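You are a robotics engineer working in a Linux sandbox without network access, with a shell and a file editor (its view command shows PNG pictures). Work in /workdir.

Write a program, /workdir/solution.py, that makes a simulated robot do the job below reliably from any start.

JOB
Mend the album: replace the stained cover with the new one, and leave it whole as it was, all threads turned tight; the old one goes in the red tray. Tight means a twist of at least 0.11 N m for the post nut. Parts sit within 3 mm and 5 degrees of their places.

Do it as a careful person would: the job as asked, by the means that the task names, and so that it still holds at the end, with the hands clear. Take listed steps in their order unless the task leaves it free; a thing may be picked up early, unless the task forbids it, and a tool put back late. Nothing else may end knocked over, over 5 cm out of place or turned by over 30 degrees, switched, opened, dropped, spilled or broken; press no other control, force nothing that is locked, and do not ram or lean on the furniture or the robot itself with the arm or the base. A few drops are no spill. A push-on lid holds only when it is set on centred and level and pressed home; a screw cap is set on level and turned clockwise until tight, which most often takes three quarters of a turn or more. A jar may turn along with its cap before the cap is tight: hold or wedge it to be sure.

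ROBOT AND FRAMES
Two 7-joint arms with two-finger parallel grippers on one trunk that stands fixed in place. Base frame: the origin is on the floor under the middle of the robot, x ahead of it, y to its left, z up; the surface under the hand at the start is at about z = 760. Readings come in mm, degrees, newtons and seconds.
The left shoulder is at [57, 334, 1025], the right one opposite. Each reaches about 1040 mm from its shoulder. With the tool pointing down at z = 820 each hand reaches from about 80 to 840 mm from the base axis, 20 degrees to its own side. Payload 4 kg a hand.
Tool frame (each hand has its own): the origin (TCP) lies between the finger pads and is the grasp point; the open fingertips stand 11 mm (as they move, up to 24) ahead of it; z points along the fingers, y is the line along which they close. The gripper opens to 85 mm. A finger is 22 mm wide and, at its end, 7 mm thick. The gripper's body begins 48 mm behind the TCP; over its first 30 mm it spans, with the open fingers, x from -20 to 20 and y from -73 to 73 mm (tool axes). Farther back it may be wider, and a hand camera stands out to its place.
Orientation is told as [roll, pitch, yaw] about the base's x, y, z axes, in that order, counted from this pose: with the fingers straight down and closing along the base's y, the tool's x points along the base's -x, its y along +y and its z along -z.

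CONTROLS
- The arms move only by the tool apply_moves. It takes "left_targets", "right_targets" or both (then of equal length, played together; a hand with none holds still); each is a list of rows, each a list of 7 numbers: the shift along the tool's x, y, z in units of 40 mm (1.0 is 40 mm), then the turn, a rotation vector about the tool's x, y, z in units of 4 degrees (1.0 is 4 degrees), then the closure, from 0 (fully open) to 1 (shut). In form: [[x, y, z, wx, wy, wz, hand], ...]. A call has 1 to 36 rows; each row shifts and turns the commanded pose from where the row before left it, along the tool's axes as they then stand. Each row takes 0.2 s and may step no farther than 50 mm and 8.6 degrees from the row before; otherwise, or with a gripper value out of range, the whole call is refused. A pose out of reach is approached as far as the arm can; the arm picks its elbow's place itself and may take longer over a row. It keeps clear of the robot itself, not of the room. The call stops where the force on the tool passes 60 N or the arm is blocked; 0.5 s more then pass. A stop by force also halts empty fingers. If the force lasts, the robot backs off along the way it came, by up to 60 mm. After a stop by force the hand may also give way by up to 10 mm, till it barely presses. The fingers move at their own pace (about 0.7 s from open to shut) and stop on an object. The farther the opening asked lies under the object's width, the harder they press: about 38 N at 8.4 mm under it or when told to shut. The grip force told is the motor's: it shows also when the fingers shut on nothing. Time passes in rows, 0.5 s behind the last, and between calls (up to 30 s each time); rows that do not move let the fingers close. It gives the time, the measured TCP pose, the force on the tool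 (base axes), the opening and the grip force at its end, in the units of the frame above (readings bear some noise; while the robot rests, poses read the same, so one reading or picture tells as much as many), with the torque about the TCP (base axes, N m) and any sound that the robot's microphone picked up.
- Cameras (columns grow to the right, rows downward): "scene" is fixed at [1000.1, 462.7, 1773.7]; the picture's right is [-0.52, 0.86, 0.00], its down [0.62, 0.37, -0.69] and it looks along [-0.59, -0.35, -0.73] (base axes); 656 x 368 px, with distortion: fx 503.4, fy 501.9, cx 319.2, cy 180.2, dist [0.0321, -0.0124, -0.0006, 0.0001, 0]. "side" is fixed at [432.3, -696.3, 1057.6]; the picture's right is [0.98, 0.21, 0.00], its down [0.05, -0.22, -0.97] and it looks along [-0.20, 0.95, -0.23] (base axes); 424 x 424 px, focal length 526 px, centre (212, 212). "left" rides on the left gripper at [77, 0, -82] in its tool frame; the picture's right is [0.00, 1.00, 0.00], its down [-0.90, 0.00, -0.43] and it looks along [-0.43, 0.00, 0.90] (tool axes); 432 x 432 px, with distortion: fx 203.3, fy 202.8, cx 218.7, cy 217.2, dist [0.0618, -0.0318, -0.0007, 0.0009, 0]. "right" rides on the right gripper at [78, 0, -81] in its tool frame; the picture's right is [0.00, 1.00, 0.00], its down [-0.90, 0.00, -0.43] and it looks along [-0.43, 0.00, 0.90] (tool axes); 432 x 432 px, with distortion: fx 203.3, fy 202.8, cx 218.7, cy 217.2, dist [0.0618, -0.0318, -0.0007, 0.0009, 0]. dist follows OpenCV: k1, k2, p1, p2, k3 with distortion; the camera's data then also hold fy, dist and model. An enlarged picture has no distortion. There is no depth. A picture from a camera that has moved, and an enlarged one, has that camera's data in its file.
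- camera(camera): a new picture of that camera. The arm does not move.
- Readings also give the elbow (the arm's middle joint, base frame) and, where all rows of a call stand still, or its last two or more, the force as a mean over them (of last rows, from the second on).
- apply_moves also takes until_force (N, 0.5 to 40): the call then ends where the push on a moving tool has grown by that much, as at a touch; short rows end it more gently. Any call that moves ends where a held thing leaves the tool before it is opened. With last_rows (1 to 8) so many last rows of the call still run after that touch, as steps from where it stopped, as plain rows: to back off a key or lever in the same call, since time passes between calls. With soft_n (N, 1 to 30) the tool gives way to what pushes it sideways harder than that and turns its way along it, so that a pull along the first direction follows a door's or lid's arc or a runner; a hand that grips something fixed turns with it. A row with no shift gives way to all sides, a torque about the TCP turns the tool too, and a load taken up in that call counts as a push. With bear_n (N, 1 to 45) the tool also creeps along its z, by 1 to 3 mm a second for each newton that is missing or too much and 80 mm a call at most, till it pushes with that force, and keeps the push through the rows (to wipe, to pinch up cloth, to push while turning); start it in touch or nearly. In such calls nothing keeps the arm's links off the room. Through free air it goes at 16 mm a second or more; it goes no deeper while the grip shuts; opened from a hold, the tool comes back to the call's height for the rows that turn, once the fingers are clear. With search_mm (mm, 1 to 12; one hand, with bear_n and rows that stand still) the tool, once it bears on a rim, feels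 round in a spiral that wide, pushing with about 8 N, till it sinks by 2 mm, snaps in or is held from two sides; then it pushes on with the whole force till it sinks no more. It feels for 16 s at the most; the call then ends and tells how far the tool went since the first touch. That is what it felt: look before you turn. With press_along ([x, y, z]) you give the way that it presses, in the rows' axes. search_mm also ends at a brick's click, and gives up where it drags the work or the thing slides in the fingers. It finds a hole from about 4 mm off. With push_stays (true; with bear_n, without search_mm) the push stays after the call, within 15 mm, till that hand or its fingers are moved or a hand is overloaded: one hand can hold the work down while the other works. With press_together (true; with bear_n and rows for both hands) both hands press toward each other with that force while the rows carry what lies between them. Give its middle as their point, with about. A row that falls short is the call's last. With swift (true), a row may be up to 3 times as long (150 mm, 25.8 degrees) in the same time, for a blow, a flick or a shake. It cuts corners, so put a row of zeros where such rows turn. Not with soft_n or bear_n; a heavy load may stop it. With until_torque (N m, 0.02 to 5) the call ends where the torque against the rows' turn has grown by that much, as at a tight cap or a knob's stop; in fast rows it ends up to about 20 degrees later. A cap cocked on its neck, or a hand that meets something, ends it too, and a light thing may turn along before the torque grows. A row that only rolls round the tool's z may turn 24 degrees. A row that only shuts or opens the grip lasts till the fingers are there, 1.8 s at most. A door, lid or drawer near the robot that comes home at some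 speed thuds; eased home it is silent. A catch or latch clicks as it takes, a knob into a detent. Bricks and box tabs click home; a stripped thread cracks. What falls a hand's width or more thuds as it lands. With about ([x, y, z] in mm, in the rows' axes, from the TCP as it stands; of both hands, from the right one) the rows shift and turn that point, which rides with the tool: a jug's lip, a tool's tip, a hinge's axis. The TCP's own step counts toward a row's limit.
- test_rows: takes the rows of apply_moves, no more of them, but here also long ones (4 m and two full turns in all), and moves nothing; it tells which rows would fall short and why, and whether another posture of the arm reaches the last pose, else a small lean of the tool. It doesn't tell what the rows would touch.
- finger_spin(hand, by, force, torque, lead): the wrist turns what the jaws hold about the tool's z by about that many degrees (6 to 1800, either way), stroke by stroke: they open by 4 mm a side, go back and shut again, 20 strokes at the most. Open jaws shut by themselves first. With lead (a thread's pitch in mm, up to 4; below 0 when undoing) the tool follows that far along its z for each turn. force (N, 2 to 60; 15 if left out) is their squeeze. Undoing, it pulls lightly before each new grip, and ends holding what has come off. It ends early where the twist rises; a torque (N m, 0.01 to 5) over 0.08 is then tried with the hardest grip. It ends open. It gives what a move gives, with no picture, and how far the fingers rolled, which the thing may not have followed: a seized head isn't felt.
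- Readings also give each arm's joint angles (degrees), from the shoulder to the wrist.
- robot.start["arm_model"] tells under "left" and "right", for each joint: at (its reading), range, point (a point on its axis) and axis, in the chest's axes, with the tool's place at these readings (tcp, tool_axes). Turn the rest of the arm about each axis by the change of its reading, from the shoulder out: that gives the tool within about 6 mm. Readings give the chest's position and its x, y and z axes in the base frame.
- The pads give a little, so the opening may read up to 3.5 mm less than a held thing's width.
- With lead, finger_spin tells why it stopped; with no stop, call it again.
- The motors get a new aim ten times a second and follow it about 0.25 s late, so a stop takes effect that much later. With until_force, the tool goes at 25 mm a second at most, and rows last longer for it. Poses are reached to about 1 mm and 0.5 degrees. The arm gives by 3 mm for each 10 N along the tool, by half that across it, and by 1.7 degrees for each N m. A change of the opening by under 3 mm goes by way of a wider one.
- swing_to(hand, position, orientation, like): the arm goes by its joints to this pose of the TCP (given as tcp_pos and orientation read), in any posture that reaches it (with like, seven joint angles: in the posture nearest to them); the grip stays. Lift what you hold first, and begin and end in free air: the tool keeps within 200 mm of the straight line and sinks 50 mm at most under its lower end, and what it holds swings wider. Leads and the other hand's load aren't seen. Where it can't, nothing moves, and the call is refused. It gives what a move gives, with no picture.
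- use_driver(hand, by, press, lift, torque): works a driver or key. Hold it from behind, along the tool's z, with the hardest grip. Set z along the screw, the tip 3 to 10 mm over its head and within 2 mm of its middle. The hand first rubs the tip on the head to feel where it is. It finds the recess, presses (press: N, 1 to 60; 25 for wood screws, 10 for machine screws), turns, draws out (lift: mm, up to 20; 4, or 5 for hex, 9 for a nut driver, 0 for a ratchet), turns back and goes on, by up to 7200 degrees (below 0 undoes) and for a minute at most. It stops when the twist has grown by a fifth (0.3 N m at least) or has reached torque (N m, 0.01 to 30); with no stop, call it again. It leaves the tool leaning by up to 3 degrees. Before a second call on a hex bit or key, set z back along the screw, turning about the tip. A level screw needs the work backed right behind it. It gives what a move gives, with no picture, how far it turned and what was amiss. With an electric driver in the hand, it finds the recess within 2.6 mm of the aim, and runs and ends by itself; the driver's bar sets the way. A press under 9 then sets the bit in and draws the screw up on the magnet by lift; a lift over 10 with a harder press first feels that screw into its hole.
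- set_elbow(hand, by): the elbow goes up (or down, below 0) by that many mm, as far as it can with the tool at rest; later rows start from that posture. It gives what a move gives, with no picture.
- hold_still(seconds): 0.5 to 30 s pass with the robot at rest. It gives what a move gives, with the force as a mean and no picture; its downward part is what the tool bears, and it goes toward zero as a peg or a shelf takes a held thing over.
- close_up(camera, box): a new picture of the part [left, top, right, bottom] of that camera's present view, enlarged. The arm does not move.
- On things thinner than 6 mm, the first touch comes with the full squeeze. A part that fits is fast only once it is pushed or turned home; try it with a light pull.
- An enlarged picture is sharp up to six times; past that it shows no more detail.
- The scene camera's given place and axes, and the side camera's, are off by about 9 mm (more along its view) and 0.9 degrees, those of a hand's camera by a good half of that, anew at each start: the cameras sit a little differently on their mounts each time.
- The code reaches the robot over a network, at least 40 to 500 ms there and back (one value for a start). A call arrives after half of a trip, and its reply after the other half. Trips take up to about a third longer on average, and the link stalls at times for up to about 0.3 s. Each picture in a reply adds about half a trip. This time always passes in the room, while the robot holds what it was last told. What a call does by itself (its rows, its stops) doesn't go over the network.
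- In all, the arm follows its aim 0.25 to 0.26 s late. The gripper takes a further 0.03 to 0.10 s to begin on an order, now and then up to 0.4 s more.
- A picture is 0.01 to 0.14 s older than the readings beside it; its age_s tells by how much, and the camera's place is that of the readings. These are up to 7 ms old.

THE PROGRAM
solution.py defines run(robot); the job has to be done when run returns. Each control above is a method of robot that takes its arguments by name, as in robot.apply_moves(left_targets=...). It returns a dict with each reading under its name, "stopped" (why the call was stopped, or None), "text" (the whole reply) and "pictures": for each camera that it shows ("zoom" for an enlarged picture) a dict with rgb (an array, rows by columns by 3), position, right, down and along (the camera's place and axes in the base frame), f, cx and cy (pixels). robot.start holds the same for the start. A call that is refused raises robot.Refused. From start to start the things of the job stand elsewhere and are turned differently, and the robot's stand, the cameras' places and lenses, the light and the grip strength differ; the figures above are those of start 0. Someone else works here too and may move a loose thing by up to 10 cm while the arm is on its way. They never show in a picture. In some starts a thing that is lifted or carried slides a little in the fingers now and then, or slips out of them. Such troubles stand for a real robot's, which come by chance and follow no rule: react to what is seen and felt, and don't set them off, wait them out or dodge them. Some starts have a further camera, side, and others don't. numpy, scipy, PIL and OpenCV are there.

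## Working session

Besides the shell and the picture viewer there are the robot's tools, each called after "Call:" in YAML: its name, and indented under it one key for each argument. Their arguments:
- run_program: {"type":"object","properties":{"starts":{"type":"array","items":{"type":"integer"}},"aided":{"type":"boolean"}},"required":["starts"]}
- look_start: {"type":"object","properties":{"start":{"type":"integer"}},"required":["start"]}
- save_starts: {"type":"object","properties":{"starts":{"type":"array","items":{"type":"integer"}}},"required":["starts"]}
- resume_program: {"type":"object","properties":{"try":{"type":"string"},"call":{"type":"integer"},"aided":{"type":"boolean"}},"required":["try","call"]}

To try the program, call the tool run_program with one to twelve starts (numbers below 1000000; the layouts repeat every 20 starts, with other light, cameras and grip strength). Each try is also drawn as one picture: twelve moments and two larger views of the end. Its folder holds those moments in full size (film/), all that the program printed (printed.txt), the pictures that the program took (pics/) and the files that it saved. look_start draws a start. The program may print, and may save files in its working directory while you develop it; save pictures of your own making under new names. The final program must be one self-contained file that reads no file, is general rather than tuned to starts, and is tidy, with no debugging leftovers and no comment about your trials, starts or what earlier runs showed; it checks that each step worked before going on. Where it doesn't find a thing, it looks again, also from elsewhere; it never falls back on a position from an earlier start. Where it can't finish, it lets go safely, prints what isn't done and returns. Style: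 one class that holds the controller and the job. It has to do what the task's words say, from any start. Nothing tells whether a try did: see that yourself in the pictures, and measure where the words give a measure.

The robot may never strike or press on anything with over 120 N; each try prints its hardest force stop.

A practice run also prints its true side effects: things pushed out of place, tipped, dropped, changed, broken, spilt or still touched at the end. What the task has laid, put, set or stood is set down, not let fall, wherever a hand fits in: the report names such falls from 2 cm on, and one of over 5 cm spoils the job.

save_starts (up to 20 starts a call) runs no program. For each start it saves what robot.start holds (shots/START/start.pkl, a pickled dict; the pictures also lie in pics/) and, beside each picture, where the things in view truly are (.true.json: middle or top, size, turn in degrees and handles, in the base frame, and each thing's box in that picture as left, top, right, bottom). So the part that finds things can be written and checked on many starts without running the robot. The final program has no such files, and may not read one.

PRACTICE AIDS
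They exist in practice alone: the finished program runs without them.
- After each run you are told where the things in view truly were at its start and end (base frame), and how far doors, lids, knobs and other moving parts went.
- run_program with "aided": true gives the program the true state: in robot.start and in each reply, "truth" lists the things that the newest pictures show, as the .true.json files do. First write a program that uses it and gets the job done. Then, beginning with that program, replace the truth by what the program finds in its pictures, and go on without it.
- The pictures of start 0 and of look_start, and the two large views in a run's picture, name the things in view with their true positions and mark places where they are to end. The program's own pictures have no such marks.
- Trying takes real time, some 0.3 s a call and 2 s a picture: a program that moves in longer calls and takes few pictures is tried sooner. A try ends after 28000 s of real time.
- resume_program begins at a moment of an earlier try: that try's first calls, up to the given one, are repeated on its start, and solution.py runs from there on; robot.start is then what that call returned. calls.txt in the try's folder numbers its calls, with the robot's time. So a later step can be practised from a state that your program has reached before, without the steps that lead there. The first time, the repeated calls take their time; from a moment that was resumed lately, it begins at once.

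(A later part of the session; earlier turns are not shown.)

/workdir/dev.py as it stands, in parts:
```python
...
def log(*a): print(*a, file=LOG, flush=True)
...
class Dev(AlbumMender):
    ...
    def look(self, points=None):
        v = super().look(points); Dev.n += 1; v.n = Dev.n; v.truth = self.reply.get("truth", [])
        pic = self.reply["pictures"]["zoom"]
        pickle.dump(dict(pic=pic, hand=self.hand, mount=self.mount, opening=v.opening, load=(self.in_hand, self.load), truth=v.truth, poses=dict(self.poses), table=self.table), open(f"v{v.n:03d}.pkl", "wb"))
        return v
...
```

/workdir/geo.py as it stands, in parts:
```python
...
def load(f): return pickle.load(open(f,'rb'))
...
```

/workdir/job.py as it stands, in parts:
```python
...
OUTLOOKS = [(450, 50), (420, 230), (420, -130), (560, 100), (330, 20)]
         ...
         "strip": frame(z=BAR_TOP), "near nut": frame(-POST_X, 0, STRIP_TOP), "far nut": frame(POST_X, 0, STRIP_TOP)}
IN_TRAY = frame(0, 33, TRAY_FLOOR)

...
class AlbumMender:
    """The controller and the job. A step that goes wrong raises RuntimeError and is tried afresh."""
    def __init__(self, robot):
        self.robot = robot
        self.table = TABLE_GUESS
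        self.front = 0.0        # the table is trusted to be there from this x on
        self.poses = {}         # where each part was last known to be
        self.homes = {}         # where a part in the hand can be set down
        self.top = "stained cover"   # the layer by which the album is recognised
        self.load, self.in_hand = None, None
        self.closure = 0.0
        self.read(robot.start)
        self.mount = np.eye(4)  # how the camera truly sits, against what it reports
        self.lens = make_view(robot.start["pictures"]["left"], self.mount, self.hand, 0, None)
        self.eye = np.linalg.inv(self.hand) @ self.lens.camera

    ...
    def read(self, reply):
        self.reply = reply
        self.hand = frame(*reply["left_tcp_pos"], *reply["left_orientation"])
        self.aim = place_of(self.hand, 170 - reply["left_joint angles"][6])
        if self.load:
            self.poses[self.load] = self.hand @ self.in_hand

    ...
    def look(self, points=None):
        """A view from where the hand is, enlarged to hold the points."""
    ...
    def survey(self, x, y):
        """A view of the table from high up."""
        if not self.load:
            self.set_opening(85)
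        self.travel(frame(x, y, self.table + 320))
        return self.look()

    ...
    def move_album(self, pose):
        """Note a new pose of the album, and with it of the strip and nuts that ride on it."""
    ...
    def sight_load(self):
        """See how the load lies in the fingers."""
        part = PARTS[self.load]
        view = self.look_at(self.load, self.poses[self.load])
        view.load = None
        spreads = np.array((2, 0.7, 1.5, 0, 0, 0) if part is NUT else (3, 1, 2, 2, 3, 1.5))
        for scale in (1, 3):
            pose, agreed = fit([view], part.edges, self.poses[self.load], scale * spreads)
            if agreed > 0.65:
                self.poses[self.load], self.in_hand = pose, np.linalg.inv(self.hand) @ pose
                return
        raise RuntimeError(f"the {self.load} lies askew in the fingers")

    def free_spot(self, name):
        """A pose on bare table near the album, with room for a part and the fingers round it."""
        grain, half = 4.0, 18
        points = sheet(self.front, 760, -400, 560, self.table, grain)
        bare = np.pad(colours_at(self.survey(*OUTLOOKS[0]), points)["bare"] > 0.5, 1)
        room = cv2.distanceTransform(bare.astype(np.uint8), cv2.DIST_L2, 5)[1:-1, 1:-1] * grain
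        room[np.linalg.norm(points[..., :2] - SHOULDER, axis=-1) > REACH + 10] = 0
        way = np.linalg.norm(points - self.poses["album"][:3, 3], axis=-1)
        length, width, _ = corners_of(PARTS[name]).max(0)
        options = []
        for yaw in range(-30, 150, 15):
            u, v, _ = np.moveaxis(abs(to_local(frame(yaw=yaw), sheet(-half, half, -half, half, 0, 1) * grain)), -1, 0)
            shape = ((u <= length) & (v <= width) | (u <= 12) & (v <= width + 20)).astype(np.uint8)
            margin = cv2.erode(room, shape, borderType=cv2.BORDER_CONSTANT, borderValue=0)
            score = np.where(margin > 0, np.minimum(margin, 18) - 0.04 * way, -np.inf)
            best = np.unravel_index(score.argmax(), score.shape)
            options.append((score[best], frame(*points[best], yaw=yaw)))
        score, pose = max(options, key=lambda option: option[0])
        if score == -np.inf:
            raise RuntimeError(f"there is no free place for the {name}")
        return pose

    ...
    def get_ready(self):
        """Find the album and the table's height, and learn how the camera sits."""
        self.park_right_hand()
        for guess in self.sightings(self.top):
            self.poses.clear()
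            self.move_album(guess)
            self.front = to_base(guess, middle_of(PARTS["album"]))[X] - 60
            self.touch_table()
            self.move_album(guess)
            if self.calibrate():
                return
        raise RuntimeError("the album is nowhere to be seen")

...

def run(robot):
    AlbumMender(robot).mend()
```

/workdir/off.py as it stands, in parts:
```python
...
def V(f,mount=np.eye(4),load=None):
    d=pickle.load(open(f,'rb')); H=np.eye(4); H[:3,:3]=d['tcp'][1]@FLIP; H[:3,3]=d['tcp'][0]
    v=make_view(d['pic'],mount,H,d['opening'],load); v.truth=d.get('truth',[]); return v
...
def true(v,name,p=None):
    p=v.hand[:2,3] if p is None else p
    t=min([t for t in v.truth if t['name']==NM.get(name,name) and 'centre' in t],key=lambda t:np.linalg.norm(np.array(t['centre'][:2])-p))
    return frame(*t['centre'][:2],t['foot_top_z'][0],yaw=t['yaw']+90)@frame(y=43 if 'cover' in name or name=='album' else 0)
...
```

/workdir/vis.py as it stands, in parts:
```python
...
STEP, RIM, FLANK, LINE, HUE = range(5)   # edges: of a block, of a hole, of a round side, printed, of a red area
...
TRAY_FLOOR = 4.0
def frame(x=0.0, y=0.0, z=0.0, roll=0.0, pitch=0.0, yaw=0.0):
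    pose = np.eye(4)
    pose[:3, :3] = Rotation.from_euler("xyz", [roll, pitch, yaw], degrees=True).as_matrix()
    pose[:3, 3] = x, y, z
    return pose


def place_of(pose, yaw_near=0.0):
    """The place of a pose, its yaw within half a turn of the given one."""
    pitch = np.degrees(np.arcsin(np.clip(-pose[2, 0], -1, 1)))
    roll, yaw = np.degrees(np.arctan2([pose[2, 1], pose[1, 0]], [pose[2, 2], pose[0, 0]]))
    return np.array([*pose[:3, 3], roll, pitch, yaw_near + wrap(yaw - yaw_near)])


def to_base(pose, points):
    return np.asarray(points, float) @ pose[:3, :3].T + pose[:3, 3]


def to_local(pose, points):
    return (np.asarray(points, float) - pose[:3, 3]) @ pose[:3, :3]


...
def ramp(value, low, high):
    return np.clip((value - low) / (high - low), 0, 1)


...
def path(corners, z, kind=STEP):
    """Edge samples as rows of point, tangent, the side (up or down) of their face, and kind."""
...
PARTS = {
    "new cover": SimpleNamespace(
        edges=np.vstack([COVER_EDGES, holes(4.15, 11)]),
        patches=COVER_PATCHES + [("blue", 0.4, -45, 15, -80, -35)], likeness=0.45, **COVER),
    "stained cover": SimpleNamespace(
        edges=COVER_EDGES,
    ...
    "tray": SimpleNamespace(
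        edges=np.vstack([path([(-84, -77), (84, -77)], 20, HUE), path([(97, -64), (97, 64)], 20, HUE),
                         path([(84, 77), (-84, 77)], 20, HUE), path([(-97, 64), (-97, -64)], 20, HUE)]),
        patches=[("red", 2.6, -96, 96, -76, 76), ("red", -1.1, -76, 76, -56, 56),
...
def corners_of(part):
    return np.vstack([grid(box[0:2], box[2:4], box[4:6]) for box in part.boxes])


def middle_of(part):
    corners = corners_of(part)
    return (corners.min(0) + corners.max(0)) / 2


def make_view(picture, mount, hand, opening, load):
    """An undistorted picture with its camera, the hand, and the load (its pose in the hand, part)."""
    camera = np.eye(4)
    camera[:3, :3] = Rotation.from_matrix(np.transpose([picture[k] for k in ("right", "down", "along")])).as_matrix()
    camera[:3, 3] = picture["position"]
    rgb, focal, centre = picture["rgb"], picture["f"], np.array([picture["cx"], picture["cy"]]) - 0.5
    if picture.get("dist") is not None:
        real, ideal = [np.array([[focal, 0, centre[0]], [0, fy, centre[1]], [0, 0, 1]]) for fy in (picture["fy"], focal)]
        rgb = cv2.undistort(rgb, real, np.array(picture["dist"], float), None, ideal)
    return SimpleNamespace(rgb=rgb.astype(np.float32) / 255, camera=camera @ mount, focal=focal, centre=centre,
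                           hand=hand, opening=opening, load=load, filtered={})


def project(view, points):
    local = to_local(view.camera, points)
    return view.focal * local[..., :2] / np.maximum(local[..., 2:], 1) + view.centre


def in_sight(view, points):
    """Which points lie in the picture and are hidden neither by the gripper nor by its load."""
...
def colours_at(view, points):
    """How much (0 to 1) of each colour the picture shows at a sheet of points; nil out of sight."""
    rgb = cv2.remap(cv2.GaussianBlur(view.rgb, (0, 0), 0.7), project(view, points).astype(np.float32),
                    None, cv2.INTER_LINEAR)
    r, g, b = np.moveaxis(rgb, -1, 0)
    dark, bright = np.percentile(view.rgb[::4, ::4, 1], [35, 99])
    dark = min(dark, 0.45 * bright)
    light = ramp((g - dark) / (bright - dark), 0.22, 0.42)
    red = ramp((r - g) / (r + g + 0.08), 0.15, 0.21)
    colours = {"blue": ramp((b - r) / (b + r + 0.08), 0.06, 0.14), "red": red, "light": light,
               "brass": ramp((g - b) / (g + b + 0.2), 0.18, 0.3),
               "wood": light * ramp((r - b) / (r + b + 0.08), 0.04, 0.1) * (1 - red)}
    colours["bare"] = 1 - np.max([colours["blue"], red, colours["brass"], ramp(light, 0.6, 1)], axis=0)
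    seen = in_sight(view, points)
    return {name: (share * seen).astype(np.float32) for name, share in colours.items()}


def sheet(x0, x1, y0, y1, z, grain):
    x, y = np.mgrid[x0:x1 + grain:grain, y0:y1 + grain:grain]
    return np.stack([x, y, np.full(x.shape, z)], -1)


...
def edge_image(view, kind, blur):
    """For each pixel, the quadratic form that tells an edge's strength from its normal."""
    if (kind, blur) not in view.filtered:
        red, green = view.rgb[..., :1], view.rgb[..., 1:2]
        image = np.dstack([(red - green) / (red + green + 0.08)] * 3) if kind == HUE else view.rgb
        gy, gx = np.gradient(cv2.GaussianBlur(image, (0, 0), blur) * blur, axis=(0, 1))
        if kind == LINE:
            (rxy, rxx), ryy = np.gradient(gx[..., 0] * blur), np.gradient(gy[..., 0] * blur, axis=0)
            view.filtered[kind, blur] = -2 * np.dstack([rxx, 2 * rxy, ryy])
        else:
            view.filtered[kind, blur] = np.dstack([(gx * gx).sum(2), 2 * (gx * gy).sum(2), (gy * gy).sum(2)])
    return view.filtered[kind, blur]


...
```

View /workdir/t.png

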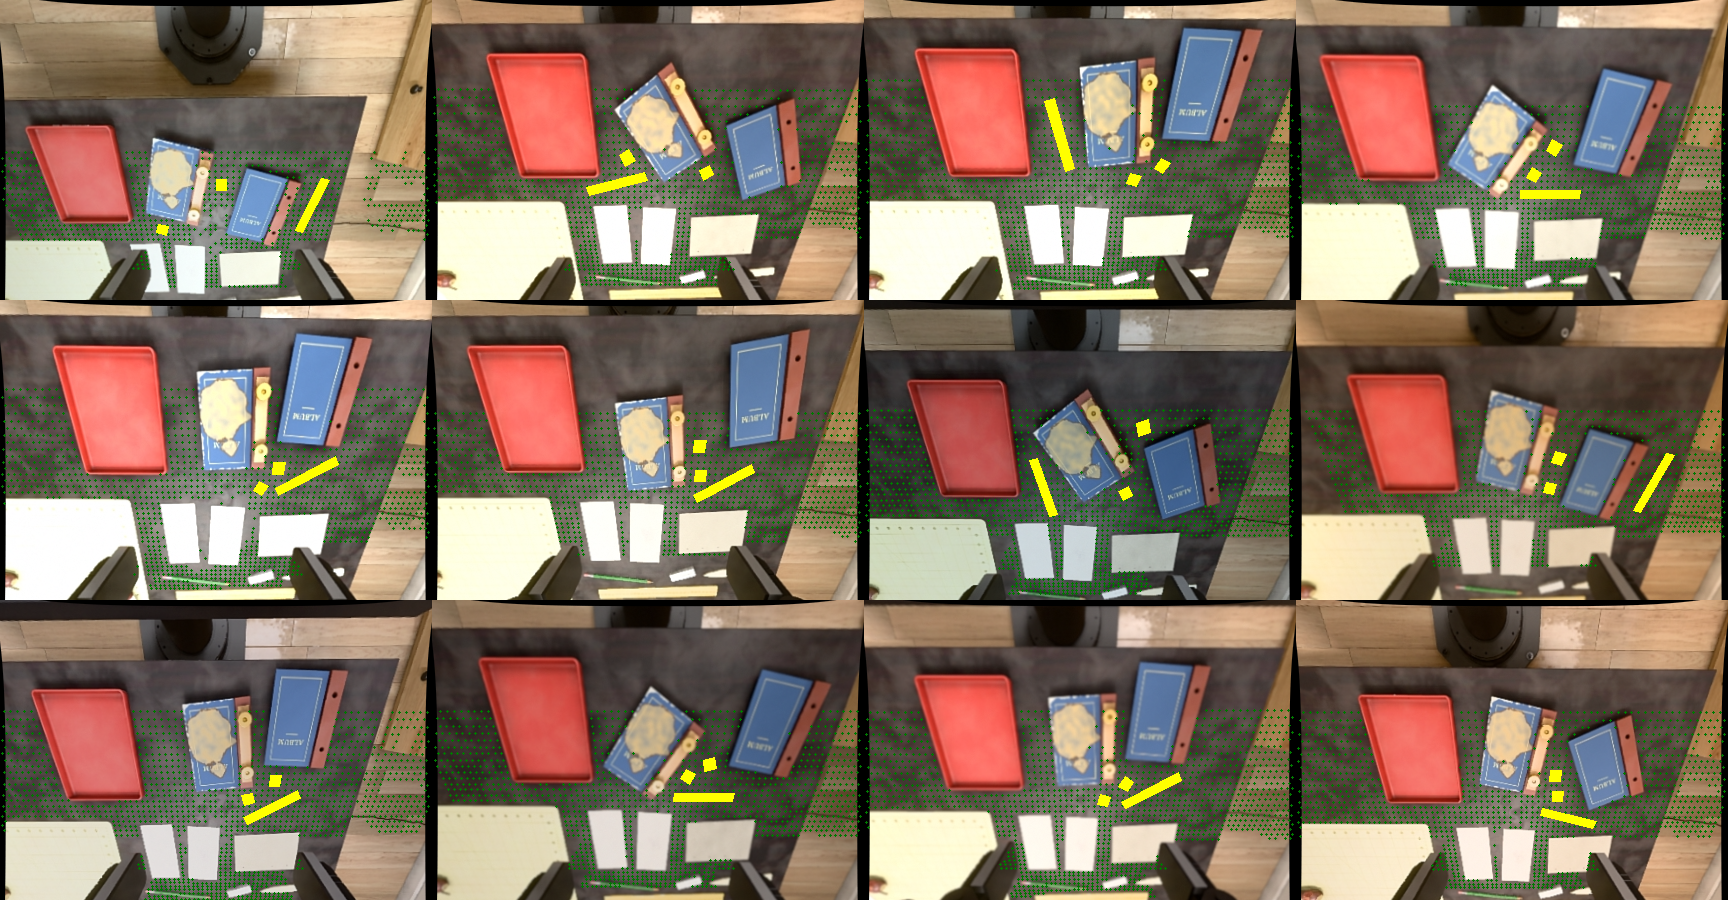

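```bash
cd /workdir && cat > ed.py <<'E'
def edit(f,*pairs):
    s=open(f).read()
    for a,b in zip(pairs[::2],pairs[1::2]):
        assert s.count(a)==1,(a,s.count(a)); s=s.replace(a,b)
    open(f,'w').write(s)
E
python3 - <<'E'
from ed import edit
edit('vis.py','''path([(-84, -77), (84, -77)], 20, HUE), path([(97, -64), (97, 64)], 20, HUE),
                         path([(84, 77), (-84, 77)], 20, HUE), path([(-97, 64), (-97, -64)], 20, HUE)])''','''path([(-84, -75), (84, -75)], 20, HUE), path([(95, -64), (95, 64)], 20, HUE),
                         path([(84, 75), (-84, 75)], 20, HUE), path([(-95, 64), (-95, -64)], 20, HUE)])''',
'''        red, green = view.rgb[..., :1], view.rgb[..., 1:2]
        image = np.dstack([(red - green) / (red + green + 0.08)] * 3) if kind == HUE else view.rgb
''','''        image = np.minimum(view.rgb[..., [0]] - view.rgb[..., [1, 1, 2]], 0.25) if kind == HUE else view.rgb
''',
'''    red = ramp((r - g) / (r + g + 0.08), 0.15, 0.21)
    colours = {"blue": ramp((b - r) / (b + r + 0.08), 0.06, 0.14), "red": red, "light": light,
               "brass": ramp((g - b) / (g + b + 0.2), 0.18, 0.3),
               "wood": light * ramp((r - b) / (r + b + 0.08), 0.04, 0.1) * (1 - red)}
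    colours["bare"] = 1 - np.max([colours["blue"], red, colours["brass"], ramp(light, 0.6, 1)], axis=0)
    seen = in_sight(view, points)
''','''    red, warmth = ramp((r - g) / (r + g + 0.08), 0.15, 0.21), (r - b) / (r + b + 0.08)
    seen = in_sight(view, points)
    table_warmth = np.median(warmth[seen & (light == 0)]) if np.any(seen & (light == 0)) else 0
    colours = {"blue": ramp(-warmth, 0.06, 0.14), "red": red, "light": light,
               "brass": ramp((g - b) / (g + b + 0.2), 0.18, 0.3), "wood": light * ramp(warmth, 0.04, 0.1) * (1 - red),
               "bare": (abs(warmth - table_warmth) < 0.1) & (light < 0.8)}
''')
edit('job.py','''        self.front = 0.0        # the table is trusted to be there from this x on
''','',
'''        grain, half = 4.0, 18
        points = sheet(self.front, 760, -400, 560, self.table, grain)
        bare = np.pad(colours_at(self.survey(*OUTLOOKS[0]), points)["bare"] > 0.5, 1)
        room = cv2.distanceTransform(bare.astype(np.uint8), cv2.DIST_L2, 5)[1:-1, 1:-1] * grain
''','''        grain, half = 4.0, 18
        front = min(to_base(self.poses[other], corners_of(PARTS[other]))[:, X].min()
                    for other in ("album", "tray", "cover rest") if other in self.poses)
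        points = sheet(front, 760, -400, 560, self.table, grain)
        from_album = abs(to_local(self.poses["album"], points) - middle_of(PARTS["album"]))
        bare = colours_at(self.survey(*OUTLOOKS[0]), points)["bare"] * np.any(from_album[..., :2] > (90, 70), axis=-1)
        room = cv2.distanceTransform(np.pad(bare, 1).astype(np.uint8), cv2.DIST_L2, 5)[1:-1, 1:-1] * grain
''',
'''            self.front = to_base(guess, middle_of(PARTS["album"]))[X] - 60
''','')
E
python3 t9.py | grep -v -e post -e hold | tail -12
cat > t11.py <<'E'
exec(open('/workdir/vis.py').read()+open('/workdir/job.py').read())
import pickle,glob
import off
ims=[]
class Rb: pass
for f in [r+'/v_over.pkl' for r in off.RUNS]+sorted(glob.glob('runs/008*/v_over.pkl'))[:7]:
    v=off.V(f); rb=Rb(); rb.start=pickle.load(open('shots/0/start.pkl','rb')); m=AlbumMender(rb); m.survey=lambda x,y:v
    A=off.true(v,'album'); m.move_album(A); m.poses['tray']=off.true(v,'tray'); m.poses['cover rest']=off.true(v,'new cover')
    im=(v.rgb*255).astype('u1').copy()
    P=sheet(280,760,-400,560,760,10); b=colours_at(v,P)['bare']>.5
    for u in project(v,P[b]): cv2.circle(im,tuple(int(x) for x in u),1,(0,120,0),-1)
    for n in('near nut','far nut','strip'):
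        p=m.free_spot(n); c=project(v,to_base(p,corners_of(PARTS[n])[[0,2,6,4]]))
        cv2.fillPoly(im,[c.astype(int)],(255,255,0)); cv2.fillPoly(v.rgb,[c.astype(int)],(1,1,0))
    ims.append(im[:300,:,::-1])
cv2.imwrite('t.png',np.vstack([np.hstack(ims[i:i+4]) for i in(0,4,8)]))
E
python3 t11.py
```

```text
014_start2 over [([3.7, -2.1, -0.3], np.float64(0.5)), ([-2.1, 6.4, 0.0], np.float64(0.5))] wrong 0.5 
014_start2 intray [([-1.0, -0.9, -0.2], np.float64(0.5)), ([-1.0, -0.9, -0.2], np.float64(0.5))] wrong 0.48 
014_start2 o_tray [([-1.3, 0.7, -0.2], np.float64(0.87)), ([-1.3, 0.7, -0.2], np.float64(0.87))] wrong 0.18 
014_start4 over [([-2.7, -2.7, -0.0], np.float64(0.5)), ([-2.7, 5.9, 0.1], np.float64(0.5))] wrong 0.5 
014_start4 intray [([-0.7, -0.8, -0.2], np.float64(0.5)), ([1.5, -0.8, -0.2], np.float64(0.5))] wrong 0.51 
014_start4 o_tray [([-0.3, 1.4, -0.3], np.float64(0.88)), ([-0.3, 1.4, -0.3], np.float64(0.88))] wrong 0.0 
014_start5 over [([-2.4, -4.8, -0.1], np.float64(0.5)), ([4.2, -4.9, -0.3], np.float64(0.5))] wrong 0.5 
014_start5 intray [([2.0, 1.5, 0.3], np.float64(0.5)), ([-0.9, 1.5, 0.3], np.float64(0.5))] wrong 0.48 
014_start5 o_tray [([-1.5, 1.3, -0.1], np.float64(0.87)), ([-1.5, 1.3, -0.1], np.float64(0.87))] wrong 0.23 
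014_start6 over [([3.1, -2.8, -0.1], np.float64(0.5)), ([-2.1, 5.8, -0.1], np.float64(0.5))] wrong 0.5 
014_start6 intray [([2.0, -0.5, -0.4], np.float64(0.5)), ([2.0, 1.8, -0.3], np.float64(0.5))] wrong 0.5 
014_start6 o_tray [([3.0, 1.6, -0.5], np.float64(0.73)), ([3.0, 1.6, -0.5], np.float64(0.73))] wrong 0.0 
```

View /workdir/t.png

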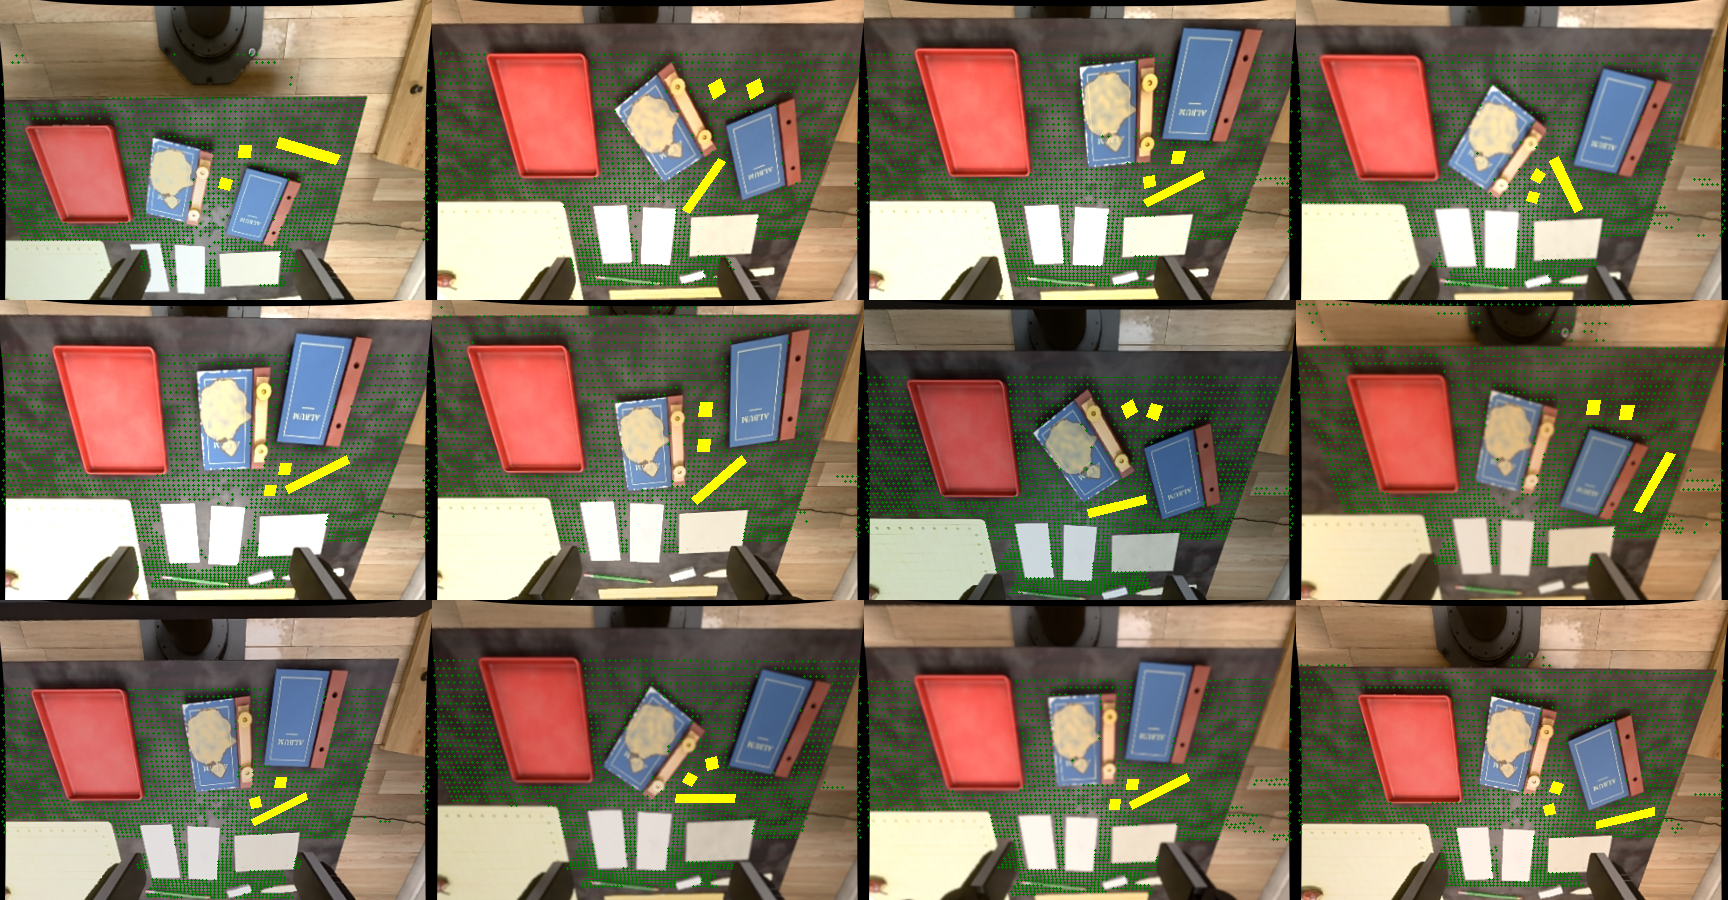

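```bash
cd /workdir && python3 - <<'E'
from ed import edit
edit('vis.py','np.minimum(view.rgb[..., [0]] - view.rgb[..., [1, 1, 2]], 0.25) if','0.25 * (view.rgb[..., [0]] - view.rgb[..., [1, 1, 2]]) if')
E
python3 t9.py | grep -v -e post -e hold | tail -12
```

```text
014_start2 over [([-0.2, 1.0, 0.0], np.float64(0.65)), ([-0.2, 1.0, 0.0], np.float64(0.65))] wrong 0.36 
014_start2 intray [([-0.5, 0.7, -0.1], np.float64(0.5)), ([-0.5, 0.7, -0.1], np.float64(0.5))] wrong 0.48 
014_start2 o_tray [([-0.8, -0.0, -0.1], np.float64(0.92)), ([-0.8, -0.0, -0.1], np.float64(0.92))] wrong 0.77 
014_start4 over [([-1.1, 0.0, 0.1], np.float64(0.72)), ([-1.1, 3.2, -0.0], np.float64(0.72))] wrong 0.42 
014_start4 intray [([-0.2, 0.6, -0.2], np.float64(0.53)), ([8.4, 0.2, -0.0], np.float64(0.56))] wrong 0.52 
014_start4 o_tray [([-0.0, 0.8, -0.2], np.float64(0.89)), ([-0.0, 0.8, -0.2], np.float64(0.89))] wrong 0.0 
014_start5 over [([-0.4, -2.3, -0.1], np.float64(0.5)), ([-0.4, -2.3, -0.0], np.float64(0.5))] wrong 0.5 
014_start5 intray [([1.2, 0.6, 0.3], np.float64(0.5)), ([-0.5, 0.6, 0.2], np.float64(0.5))] wrong 0.48 
014_start5 o_tray [([-1.0, 0.7, -0.0], np.float64(0.88)), ([-1.0, 0.7, -0.0], np.float64(0.88))] wrong 0.0 
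014_start6 over [([-0.4, 0.2, -0.0], np.float64(0.67)), ([-0.4, 3.3, -0.1], np.float64(0.66))] wrong 0.67 
014_start6 intray [([0.0, 0.2, -0.4], np.float64(0.51)), ([0.0, 0.2, -0.4], np.float64(0.51))] wrong 0.51 
014_start6 o_tray [([2.9, 0.9, -0.6], np.float64(0.75)), ([-5.2, 1.1, -0.2], np.float64(0.0))] wrong 0.0 
```

```bash
cd /workdir && python3 - <<'E'
from ed import edit
edit('vis.py','''        image = 0.25 * (view.rgb[..., [0]] - view.rgb[..., [1, 1, 2]]) if kind == HUE else view.rgb
''','''        red, green = view.rgb[..., [0, 0]], view.rgb[..., [1, 1]]
        image = (red - green) / (red + green + 0.08) if kind == HUE else view.rgb
''')
edit('job.py','frame(0, 33, TRAY_FLOOR)','frame(0, 35, TRAY_FLOOR)')
E
python3 t9.py | grep tray; cat vis.py job.py dev.py > solution.py
```

```text
014_start2 intray [([-1.2, -1.5, -0.2], np.float64(1.0)), ([-1.2, -1.5, -0.2], np.float64(1.0))] wrong 1.0 
014_start2 o_tray [([-1.6, -2.8, -0.4], np.float64(0.89)), ([-1.6, -2.8, -0.4], np.float64(0.89))] wrong 0.34 
014_start4 intray [([-0.9, -1.6, -0.3], np.float64(0.97)), ([-0.9, -1.6, -0.3], np.float64(0.97))] wrong 0.76 
014_start4 o_tray [([-0.5, -2.0, -0.6], np.float64(0.99)), ([-0.5, -2.0, -0.6], np.float64(0.99))] wrong 0.0 
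014_start5 intray [([-1.2, -1.9, 0.0], np.float64(0.99)), ([-1.2, -1.9, 0.0], np.float64(0.99))] wrong 0.99 
014_start5 o_tray [([-1.8, -2.4, -0.4], np.float64(0.97)), ([-1.8, -2.4, -0.4], np.float64(0.97))] wrong 0.27 
014_start6 intray [([-1.1, -1.1, -0.4], np.float64(0.99)), ([2.4, -1.1, -0.4], np.float64(0.97))] wrong 0.84 
014_start6 o_tray [([2.8, -1.9, -0.7], np.float64(0.93)), ([2.8, -1.9, -0.7], np.float64(0.93))] wrong 0.0 
```

Call:
run_program:
  starts: [7,8,9]
  aided: true

```text
start 7: the program crashed; ended at 14 s after 5 calls; force stops 0; side effects: none; picture: runs/016_start7/film.png
truly, at the start (base frame, mm): album middle [418.0, 113.0, 784.0], turned -102.0 degrees; new cover middle [449.0, 291.0, 777.0], turned -66.0 degrees; spine strip middle [426.0, 156.0, 796.0], turned -102.0 degrees; post nut middle [385.0, 164.0, 805.0], turned -102.0 degrees; post nut middle [468.0, 147.0, 805.0], turned -102.0 degrees; stained cover middle [418.0, 113.0, 787.0], turned -102.0 degrees; red tray top [427.0, -70.0, 764.0], turned -90.0 degrees; red tray middle [427.0, -70.0, 771.0], turned -90.0 degrees; cover rest middle [449.0, 291.0, 766.0], turned 24.0 degrees; blank board middle [665.0, 20.0, 761.0], turned 2.0 degrees; cover board middle [665.0, 270.0, 761.0], turned -87.0 degrees; blank board middle [670.0, 120.0, 761.0], turned -3.0 degrees; bone folder middle [775.0, 338.0, 763.0], turned -82.0 degrees
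truly, at the end (base frame, mm): album middle [418.0, 113.0, 784.0], turned -102.0 degrees; new cover middle [449.0, 291.0, 777.0], turned -66.0 degrees; spine strip middle [426.0, 156.0, 796.0], turned -102.0 degrees; post nut middle [385.0, 164.0, 805.0], turned -102.0 degrees; post nut middle [468.0, 147.0, 805.0], turned -102.0 degrees; stained cover middle [418.0, 113.0, 787.0], turned -102.0 degrees; red tray top [427.0, -70.0, 764.0], turned -90.0 degrees; red tray middle [427.0, -70.0, 771.0], turned -90.0 degrees; blank board middle [665.0, 20.0, 761.0], turned 2.0 degrees; blank board middle [670.0, 120.0, 761.0], turned -3.0 degrees; cover rest middle [449.0, 291.0, 766.0], turned 24.0 degrees; red thread tail middle [658.0, -521.0, 763.0]; red thread middle [668.0, -501.0, 763.0]; cover board middle [665.0, 270.0, 761.0], turned -87.0 degrees
Traceback (most recent call last):
  File "solution.py", line 1014, in mend
    while steps and self.attempt(steps[0][1]):
                    ~~~~~~~~~~~~^^^^^^^^^^^^^
  File "solution.py", line 993, in attempt
    step()
    ~~~~^^
  File "solution.py", line 1067, in g
    r = f(self, *a, **k)
  File "solution.py", line 893, in get_ready
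    for guess in self.sightings(self.top):
                 ~~~~~~~~~~~~~~^^^^^^^^^^
  File "solution.py", line 578, in sightings
    poses = rough_poses(self.survey(x, y), PARTS[name], frame(*near, self.table + 10), reach)
                        ~~~~~~~~~~~^^^^^^
  File "solution.py", line 563, in survey
    return self.look()
           ~~~~~~~~~^^
  File "solution.py", line 1049, in look
    v = super().look(points); Dev.n += 1; v.n = Dev.n; v.truth = self.reply.get("truth", [])
  File "solution.py", line 539, in look
    self.read(self.robot.close_up(camera="left", box=[left, top, left + side, top + side]))
    ~~~~~~~~~^^^^^^^^^^^^^^^^^^^^^^^^^^^^^^^^^^^^^^^^^^^^^^^^^^^^^^^^^^^^^^^^^^^^^^^^^^^^^^
  File "solution.py", line 438, in read
    self.hand = frame(*reply["left_tcp_pos"], *reply["left_orientation"])
                       ~~~~~^^^^^^^^^^^^^^^^
KeyError: 'left_tcp_pos'

During handling of the above exception, another exception occurred:

Traceback (most recent call last):
  File "solution.py", line 1076, in run
    t = time.time(); m = Dev(robot); m.mend(); print("robot time", m.reply["t"], "real", round(time.time() - t), "views", Dev.n, "calls", Dev.calls)
                                     ~~~~~~^^
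  File "solution.py", line 1017, in mend
    self.let_go()
    ~~~~~~~~~~~^^
  File "solution.py", line 1065, in g
    log("  " * Dev.depth + f"{name} {[x for x in a if isinstance(x, str)]} t={self.reply['t']}"); Dev.depth += 1
                                                                              ~~~~~~~~~~^^^^^
KeyError: 't'

start 8: the program crashed; ended at 14 s after 5 calls; force stops 0; side effects: none; picture: runs/016_start8/film.png
truly, at the start (base frame, mm): album middle [419.0, 64.0, 784.0], turned -92.0 degrees; new cover middle [375.0, 227.0, 777.0], turned -118.0 degrees; spine strip middle [420.0, 107.0, 796.0], turned -92.0 degrees; post nut middle [378.0, 109.0, 805.0], turned -92.0 degrees; post nut middle [462.0, 105.0, 805.0], turned -92.0 degrees; stained cover middle [419.0, 64.0, 787.0], turned -92.0 degrees; red tray top [377.0, -170.0, 764.0], turned -90.0 degrees; blank board middle [615.0, -80.0, 761.0], turned 2.0 degrees; red tray middle [377.0, -170.0, 771.0], turned -90.0 degrees; blank board middle [620.0, 20.0, 761.0], turned -3.0 degrees; pencil middle [745.0, -50.0, 764.0], turned 82.0 degrees; thread roll middle [802.0, -227.0, 783.0], turned -78.0 degrees; eraser middle [730.0, 110.0, 766.0], turned -70.0 degrees; cover board middle [615.0, 170.0, 761.0], turned -87.0 degrees; ruler middle [795.0, 50.0, 761.0], turned -88.0 degrees; bone folder middle [725.0, 238.0, 763.0], turned -82.0 degrees
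truly, at the end (base frame, mm): album middle [419.0, 64.0, 784.0], turned -92.0 degrees; new cover middle [375.0, 227.0, 777.0], turned -118.0 degrees; spine strip middle [420.0, 107.0, 796.0], turned -92.0 degrees; post nut middle [378.0, 109.0, 805.0], turned -92.0 degrees; post nut middle [462.0, 105.0, 805.0], turned -92.0 degrees; stained cover middle [419.0, 64.0, 787.0], turned -92.0 degrees; red tray top [377.0, -170.0, 764.0], turned -90.0 degrees; blank board middle [620.0, 20.0, 761.0], turned -3.0 degrees; cover board middle [615.0, 170.0, 761.0], turned -87.0 degrees; blank board middle [615.0, -80.0, 761.0], turned 2.0 degrees; red tray middle [377.0, -170.0, 771.0], turned -90.0 degrees; eraser middle [730.0, 110.0, 766.0], turned -70.0 degrees; red thread middle [618.0, -601.0, 763.0]; red thread tail middle [608.0, -621.0, 763.0]; pencil middle [745.0, -50.0, 764.0], turned 82.0 degrees
truly, parts that move: lamp post turns from 0 (shut) to 60 (open) degrees: 0 at the start, 0 to 0 on the way, 0 at the end
Traceback (most recent call last):
  File "solution.py", line 1014, in mend
    while steps and self.attempt(steps[0][1]):
                    ~~~~~~~~~~~~^^^^^^^^^^^^^
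  File "solution.py", line 993, in attempt
    step()
    ~~~~^^
  File "solution.py", line 1067, in g
    r = f(self, *a, **k)
  File "solution.py", line 893, in get_ready
    for guess in self.sightings(self.top):
                 ~~~~~~~~~~~~~~^^^^^^^^^^
  File "solution.py", line 578, in sightings
    poses = rough_poses(self.survey(x, y), PARTS[name], frame(*near, self.table + 10), reach)
                        ~~~~~~~~~~~^^^^^^
  File "solution.py", line 563, in survey
    return self.look()
           ~~~~~~~~~^^
  File "solution.py", line 1049, in look
    v = super().look(points); Dev.n += 1; v.n = Dev.n; v.truth = self.reply.get("truth", [])
  File "solution.py", line 539, in look
    self.read(self.robot.close_up(camera="left", box=[left, top, left + side, top + side]))
    ~~~~~~~~~^^^^^^^^^^^^^^^^^^^^^^^^^^^^^^^^^^^^^^^^^^^^^^^^^^^^^^^^^^^^^^^^^^^^^^^^^^^^^^
  File "solution.py", line 438, in read
    self.hand = frame(*reply["left_tcp_pos"], *reply["left_orientation"])
                       ~~~~~^^^^^^^^^^^^^^^^
KeyError: 'left_tcp_pos'

During handling of the above exception, another exception occurred:

Traceback (most recent call last):
  File "solution.py", line 1076, in run
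    t = time.time(); m = Dev(robot); m.mend(); print("robot time", m.reply["t"], "real", round(time.time() - t), "views", Dev.n, "calls", Dev.calls)
                                     ~~~~~~^^
  File "solution.py", line 1017, in mend
    self.let_go()
    ~~~~~~~~~~~^^
  File "solution.py", line 1065, in g
    log("  " * Dev.depth + f"{name} {[x for x in a if isinstance(x, str)]} t={self.reply['t']}"); Dev.depth += 1
                                                                              ~~~~~~~~~~^^^^^
KeyError: 't'

start 9: the program crashed; ended at 5 s after 4 calls; force stops 0; side effects: none; picture: runs/016_start9/film.png
truly, at the start (base frame, mm): album middle [500.0, -34.0, 784.0], turned -110.0 degrees; new cover middle [489.0, 159.0, 777.0], turned -91.0 degrees; spine strip middle [515.0, 6.0, 796.0], turned -110.0 degrees; post nut middle [475.0, 21.0, 805.0], turned -110.0 degrees; post nut middle [554.0, -8.0, 805.0], turned -110.0 degrees; stained cover middle [500.0, -34.0, 787.0], turned -110.0 degrees; red tray top [477.0, -220.0, 764.0], turned -90.0 degrees; red tray middle [477.0, -220.0, 771.0], turned -90.0 degrees; cover board middle [715.0, 120.0, 761.0], turned -87.0 degrees; blank board middle [720.0, -30.0, 761.0], turned -3.0 degrees
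truly, at the end (base frame, mm): album middle [500.0, -34.0, 784.0], turned -110.0 degrees; new cover middle [489.0, 159.0, 777.0], turned -91.0 degrees; spine strip middle [515.0, 6.0, 796.0], turned -110.0 degrees; post nut middle [475.0, 21.0, 805.0], turned -110.0 degrees; post nut middle [554.0, -8.0, 805.0], turned -110.0 degrees; stained cover middle [500.0, -34.0, 787.0], turned -110.0 degrees; red tray top [477.0, -220.0, 764.0], turned -90.0 degrees; red tray middle [477.0, -220.0, 771.0], turned -90.0 degrees; cover board middle [715.0, 120.0, 761.0], turned -87.0 degrees; blank board middle [720.0, -30.0, 761.0], turned -3.0 degrees
Traceback (most recent call last):
  File "solution.py", line 1014, in mend
    while steps and self.attempt(steps[0][1]):
                    ~~~~~~~~~~~~^^^^^^^^^^^^^
  File "solution.py", line 993, in attempt
    step()
    ~~~~^^
  File "solution.py", line 1067, in g
    r = f(self, *a, **k)
  File "solution.py", line 893, in get_ready
    for guess in self.sightings(self.top):
                 ~~~~~~~~~~~~~~^^^^^^^^^^
  File "solution.py", line 578, in sightings
    poses = rough_poses(self.survey(x, y), PARTS[name], frame(*near, self.table + 10), reach)
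                        ~~~~~~~~~~~^^^^^^
  File "solution.py", line 563, in survey
    return self.look()
           ~~~~~~~~~^^
  File "solution.py", line 1049, in look
    v = super().look(points); Dev.n += 1; v.n = Dev.n; v.truth = self.reply.get("truth", [])
  File "solution.py", line 539, in look
    self.read(self.robot.close_up(camera="left", box=[left, top, left + side, top + side]))
    ~~~~~~~~~^^^^^^^^^^^^^^^^^^^^^^^^^^^^^^^^^^^^^^^^^^^^^^^^^^^^^^^^^^^^^^^^^^^^^^^^^^^^^^
  File "solution.py", line 438, in read
    self.hand = frame(*reply["left_tcp_pos"], *reply["left_orientation"])
                       ~~~~~^^^^^^^^^^^^^^^^
KeyError: 'left_tcp_pos'

During handling of the above exception, another exception occurred:

Traceback (most recent call last):
  File "solution.py", line 1076, in run
    t = time.time(); m = Dev(robot); m.mend(); print("robot time", m.reply["t"], "real", round(time.time() - t), "views", Dev.n, "calls", Dev.calls)
                                     ~~~~~~^^
  File "solution.py", line 1017, in mend
    self.let_go()
    ~~~~~~~~~~~^^
  File "solution.py", line 1065, in g
    log("  " * Dev.depth + f"{name} {[x for x in a if isinstance(x, str)]} t={self.reply['t']}"); Dev.depth += 1
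                                                                              ~~~~~~~~~~^^^^^
KeyError: 't'
```

```bash
cd /workdir && python3 - <<'E'
from ed import edit
s=open('vis.py').read(); a=s.index('def make_view'); b=s.index('def project')
s=s[:a]+'''def camera_of(picture):
    camera = frame(*picture["position"])
    camera[:3, :3] = Rotation.from_matrix(np.transpose([picture[k] for k in ("right", "down", "along")])).as_matrix()
    return camera


def make_view(picture, mount, hand, opening, load):
    """A picture with its camera, the hand, and the load as its pose in the hand and its part."""
    return SimpleNamespace(rgb=picture["rgb"].astype(np.float32) / 255, camera=camera_of(picture) @ mount,
                           focal=picture["f"], centre=np.array([picture["cx"], picture["cy"]]) - 0.5,
                           hand=hand, opening=opening, load=load, filtered={})


'''+s[b:]
open('vis.py','w').write(s)
edit('job.py','''        self.read(self.robot.close_up(camera="left", box=[left, top, left + side, top + side]))
        load = (self.in_hand, PARTS[self.load]) if self.load else None
        return make_view(self.reply["pictures"]["zoom"], self.mount, self.hand, self.reply["left_opening"], load)
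''','''        picture = self.robot.close_up(camera="left", box=[left, top, left + side, top + side])["pictures"]["zoom"]
        hand = camera_of(picture) @ np.linalg.inv(self.eye)
        load = (self.in_hand, PARTS[self.load]) if self.load else None
        return make_view(picture, self.mount, hand, self.reply["left_opening"], load)
''','''                self.poses[self.load], self.in_hand = pose, np.linalg.inv(self.hand) @ pose
''','''                self.poses[self.load], self.in_hand = pose, np.linalg.inv(view.hand) @ pose
''')
edit('dev.py','''        v = super().look(points); Dev.n += 1; v.n = Dev.n; v.truth = self.reply.get("truth", [])
        pic = self.reply["pictures"]["zoom"]
''','''        v = super().look(points); Dev.n += 1; v.n = Dev.n; v.truth = self.robot.last.get("truth", [])
        pic = self.robot.last["pictures"]["zoom"]; d = place_of(np.linalg.inv(self.hand) @ v.hand)
        if abs(d).max() > .25: log("      hand/picture differ", d.round(2).tolist())
''','hand=self.hand, mount','hand=v.hand, mount',
'''def run(robot):
    t = time.time(); m = Dev(robot);''','''class Tap:
    def __init__(s, r): s.r = r; s.start = r.start; s.Refused = r.Refused
    def apply_moves(s, **k): return s.r.apply_moves(**k)
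    def close_up(s, **k): s.last = s.r.close_up(**k); return s.last
def run(robot):
    t = time.time(); m = Dev(Tap(robot));''')
E
cat vis.py job.py dev.py > solution.py
```

```text
(no output)
```

Call:
run_program:
  starts: [7]
  aided: true

```text
start 7: the program ran to its end; ended at 956 s after 516 calls; force stops 0; side effects: none; picture: runs/017_start7/film.png
truly, at the start (base frame, mm): album middle [418.0, 113.0, 784.0], turned -102.0 degrees; new cover middle [449.0, 291.0, 777.0], turned -66.0 degrees; spine strip middle [426.0, 156.0, 796.0], turned -102.0 degrees; post nut middle [385.0, 164.0, 805.0], turned -102.0 degrees; post nut middle [468.0, 147.0, 805.0], turned -102.0 degrees; stained cover middle [418.0, 113.0, 787.0], turned -102.0 degrees; red tray top [427.0, -70.0, 764.0], turned -90.0 degrees; red tray middle [427.0, -70.0, 771.0], turned -90.0 degrees; cover rest middle [449.0, 291.0, 766.0], turned 24.0 degrees; blank board middle [665.0, 20.0, 761.0], turned 2.0 degrees; cover board middle [665.0, 270.0, 761.0], turned -87.0 degrees; blank board middle [670.0, 120.0, 761.0], turned -3.0 degrees; bone folder middle [775.0, 338.0, 763.0], turned -82.0 degrees
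truly, at the end (base frame, mm): album middle [482.0, 175.0, 784.0], turned -4.0 degrees; new cover middle [482.0, 175.0, 787.0], turned -4.0 degrees; spine strip middle [439.0, 177.0, 796.0], turned -4.0 degrees; post nut middle [436.0, 136.0, 805.0], turned 62.0 degrees; post nut middle [442.0, 219.0, 805.0], turned -12.0 degrees; stained cover middle [424.0, -81.0, 769.0], turned -90.0 degrees; red tray top [427.0, -70.0, 764.0], turned -90.0 degrees; red tray middle [427.0, -70.0, 771.0], turned -90.0 degrees; blank board middle [665.0, 20.0, 761.0], turned 2.0 degrees; blank board middle [670.0, 120.0, 761.0], turned -3.0 degrees; cover rest middle [449.0, 291.0, 766.0], turned 24.0 degrees; red thread tail middle [658.0, -521.0, 763.0]; red thread middle [668.0, -501.0, 763.0]; cover board middle [665.0, 270.0, 761.0], turned -87.0 degrees
The new cover is not where it was; looking for it.
The new cover is not where it was; looking for it.
Trouble: the near nut is not on its post.
The album is mended.
robot time 955.5 real 1887 views 102 calls 412
```

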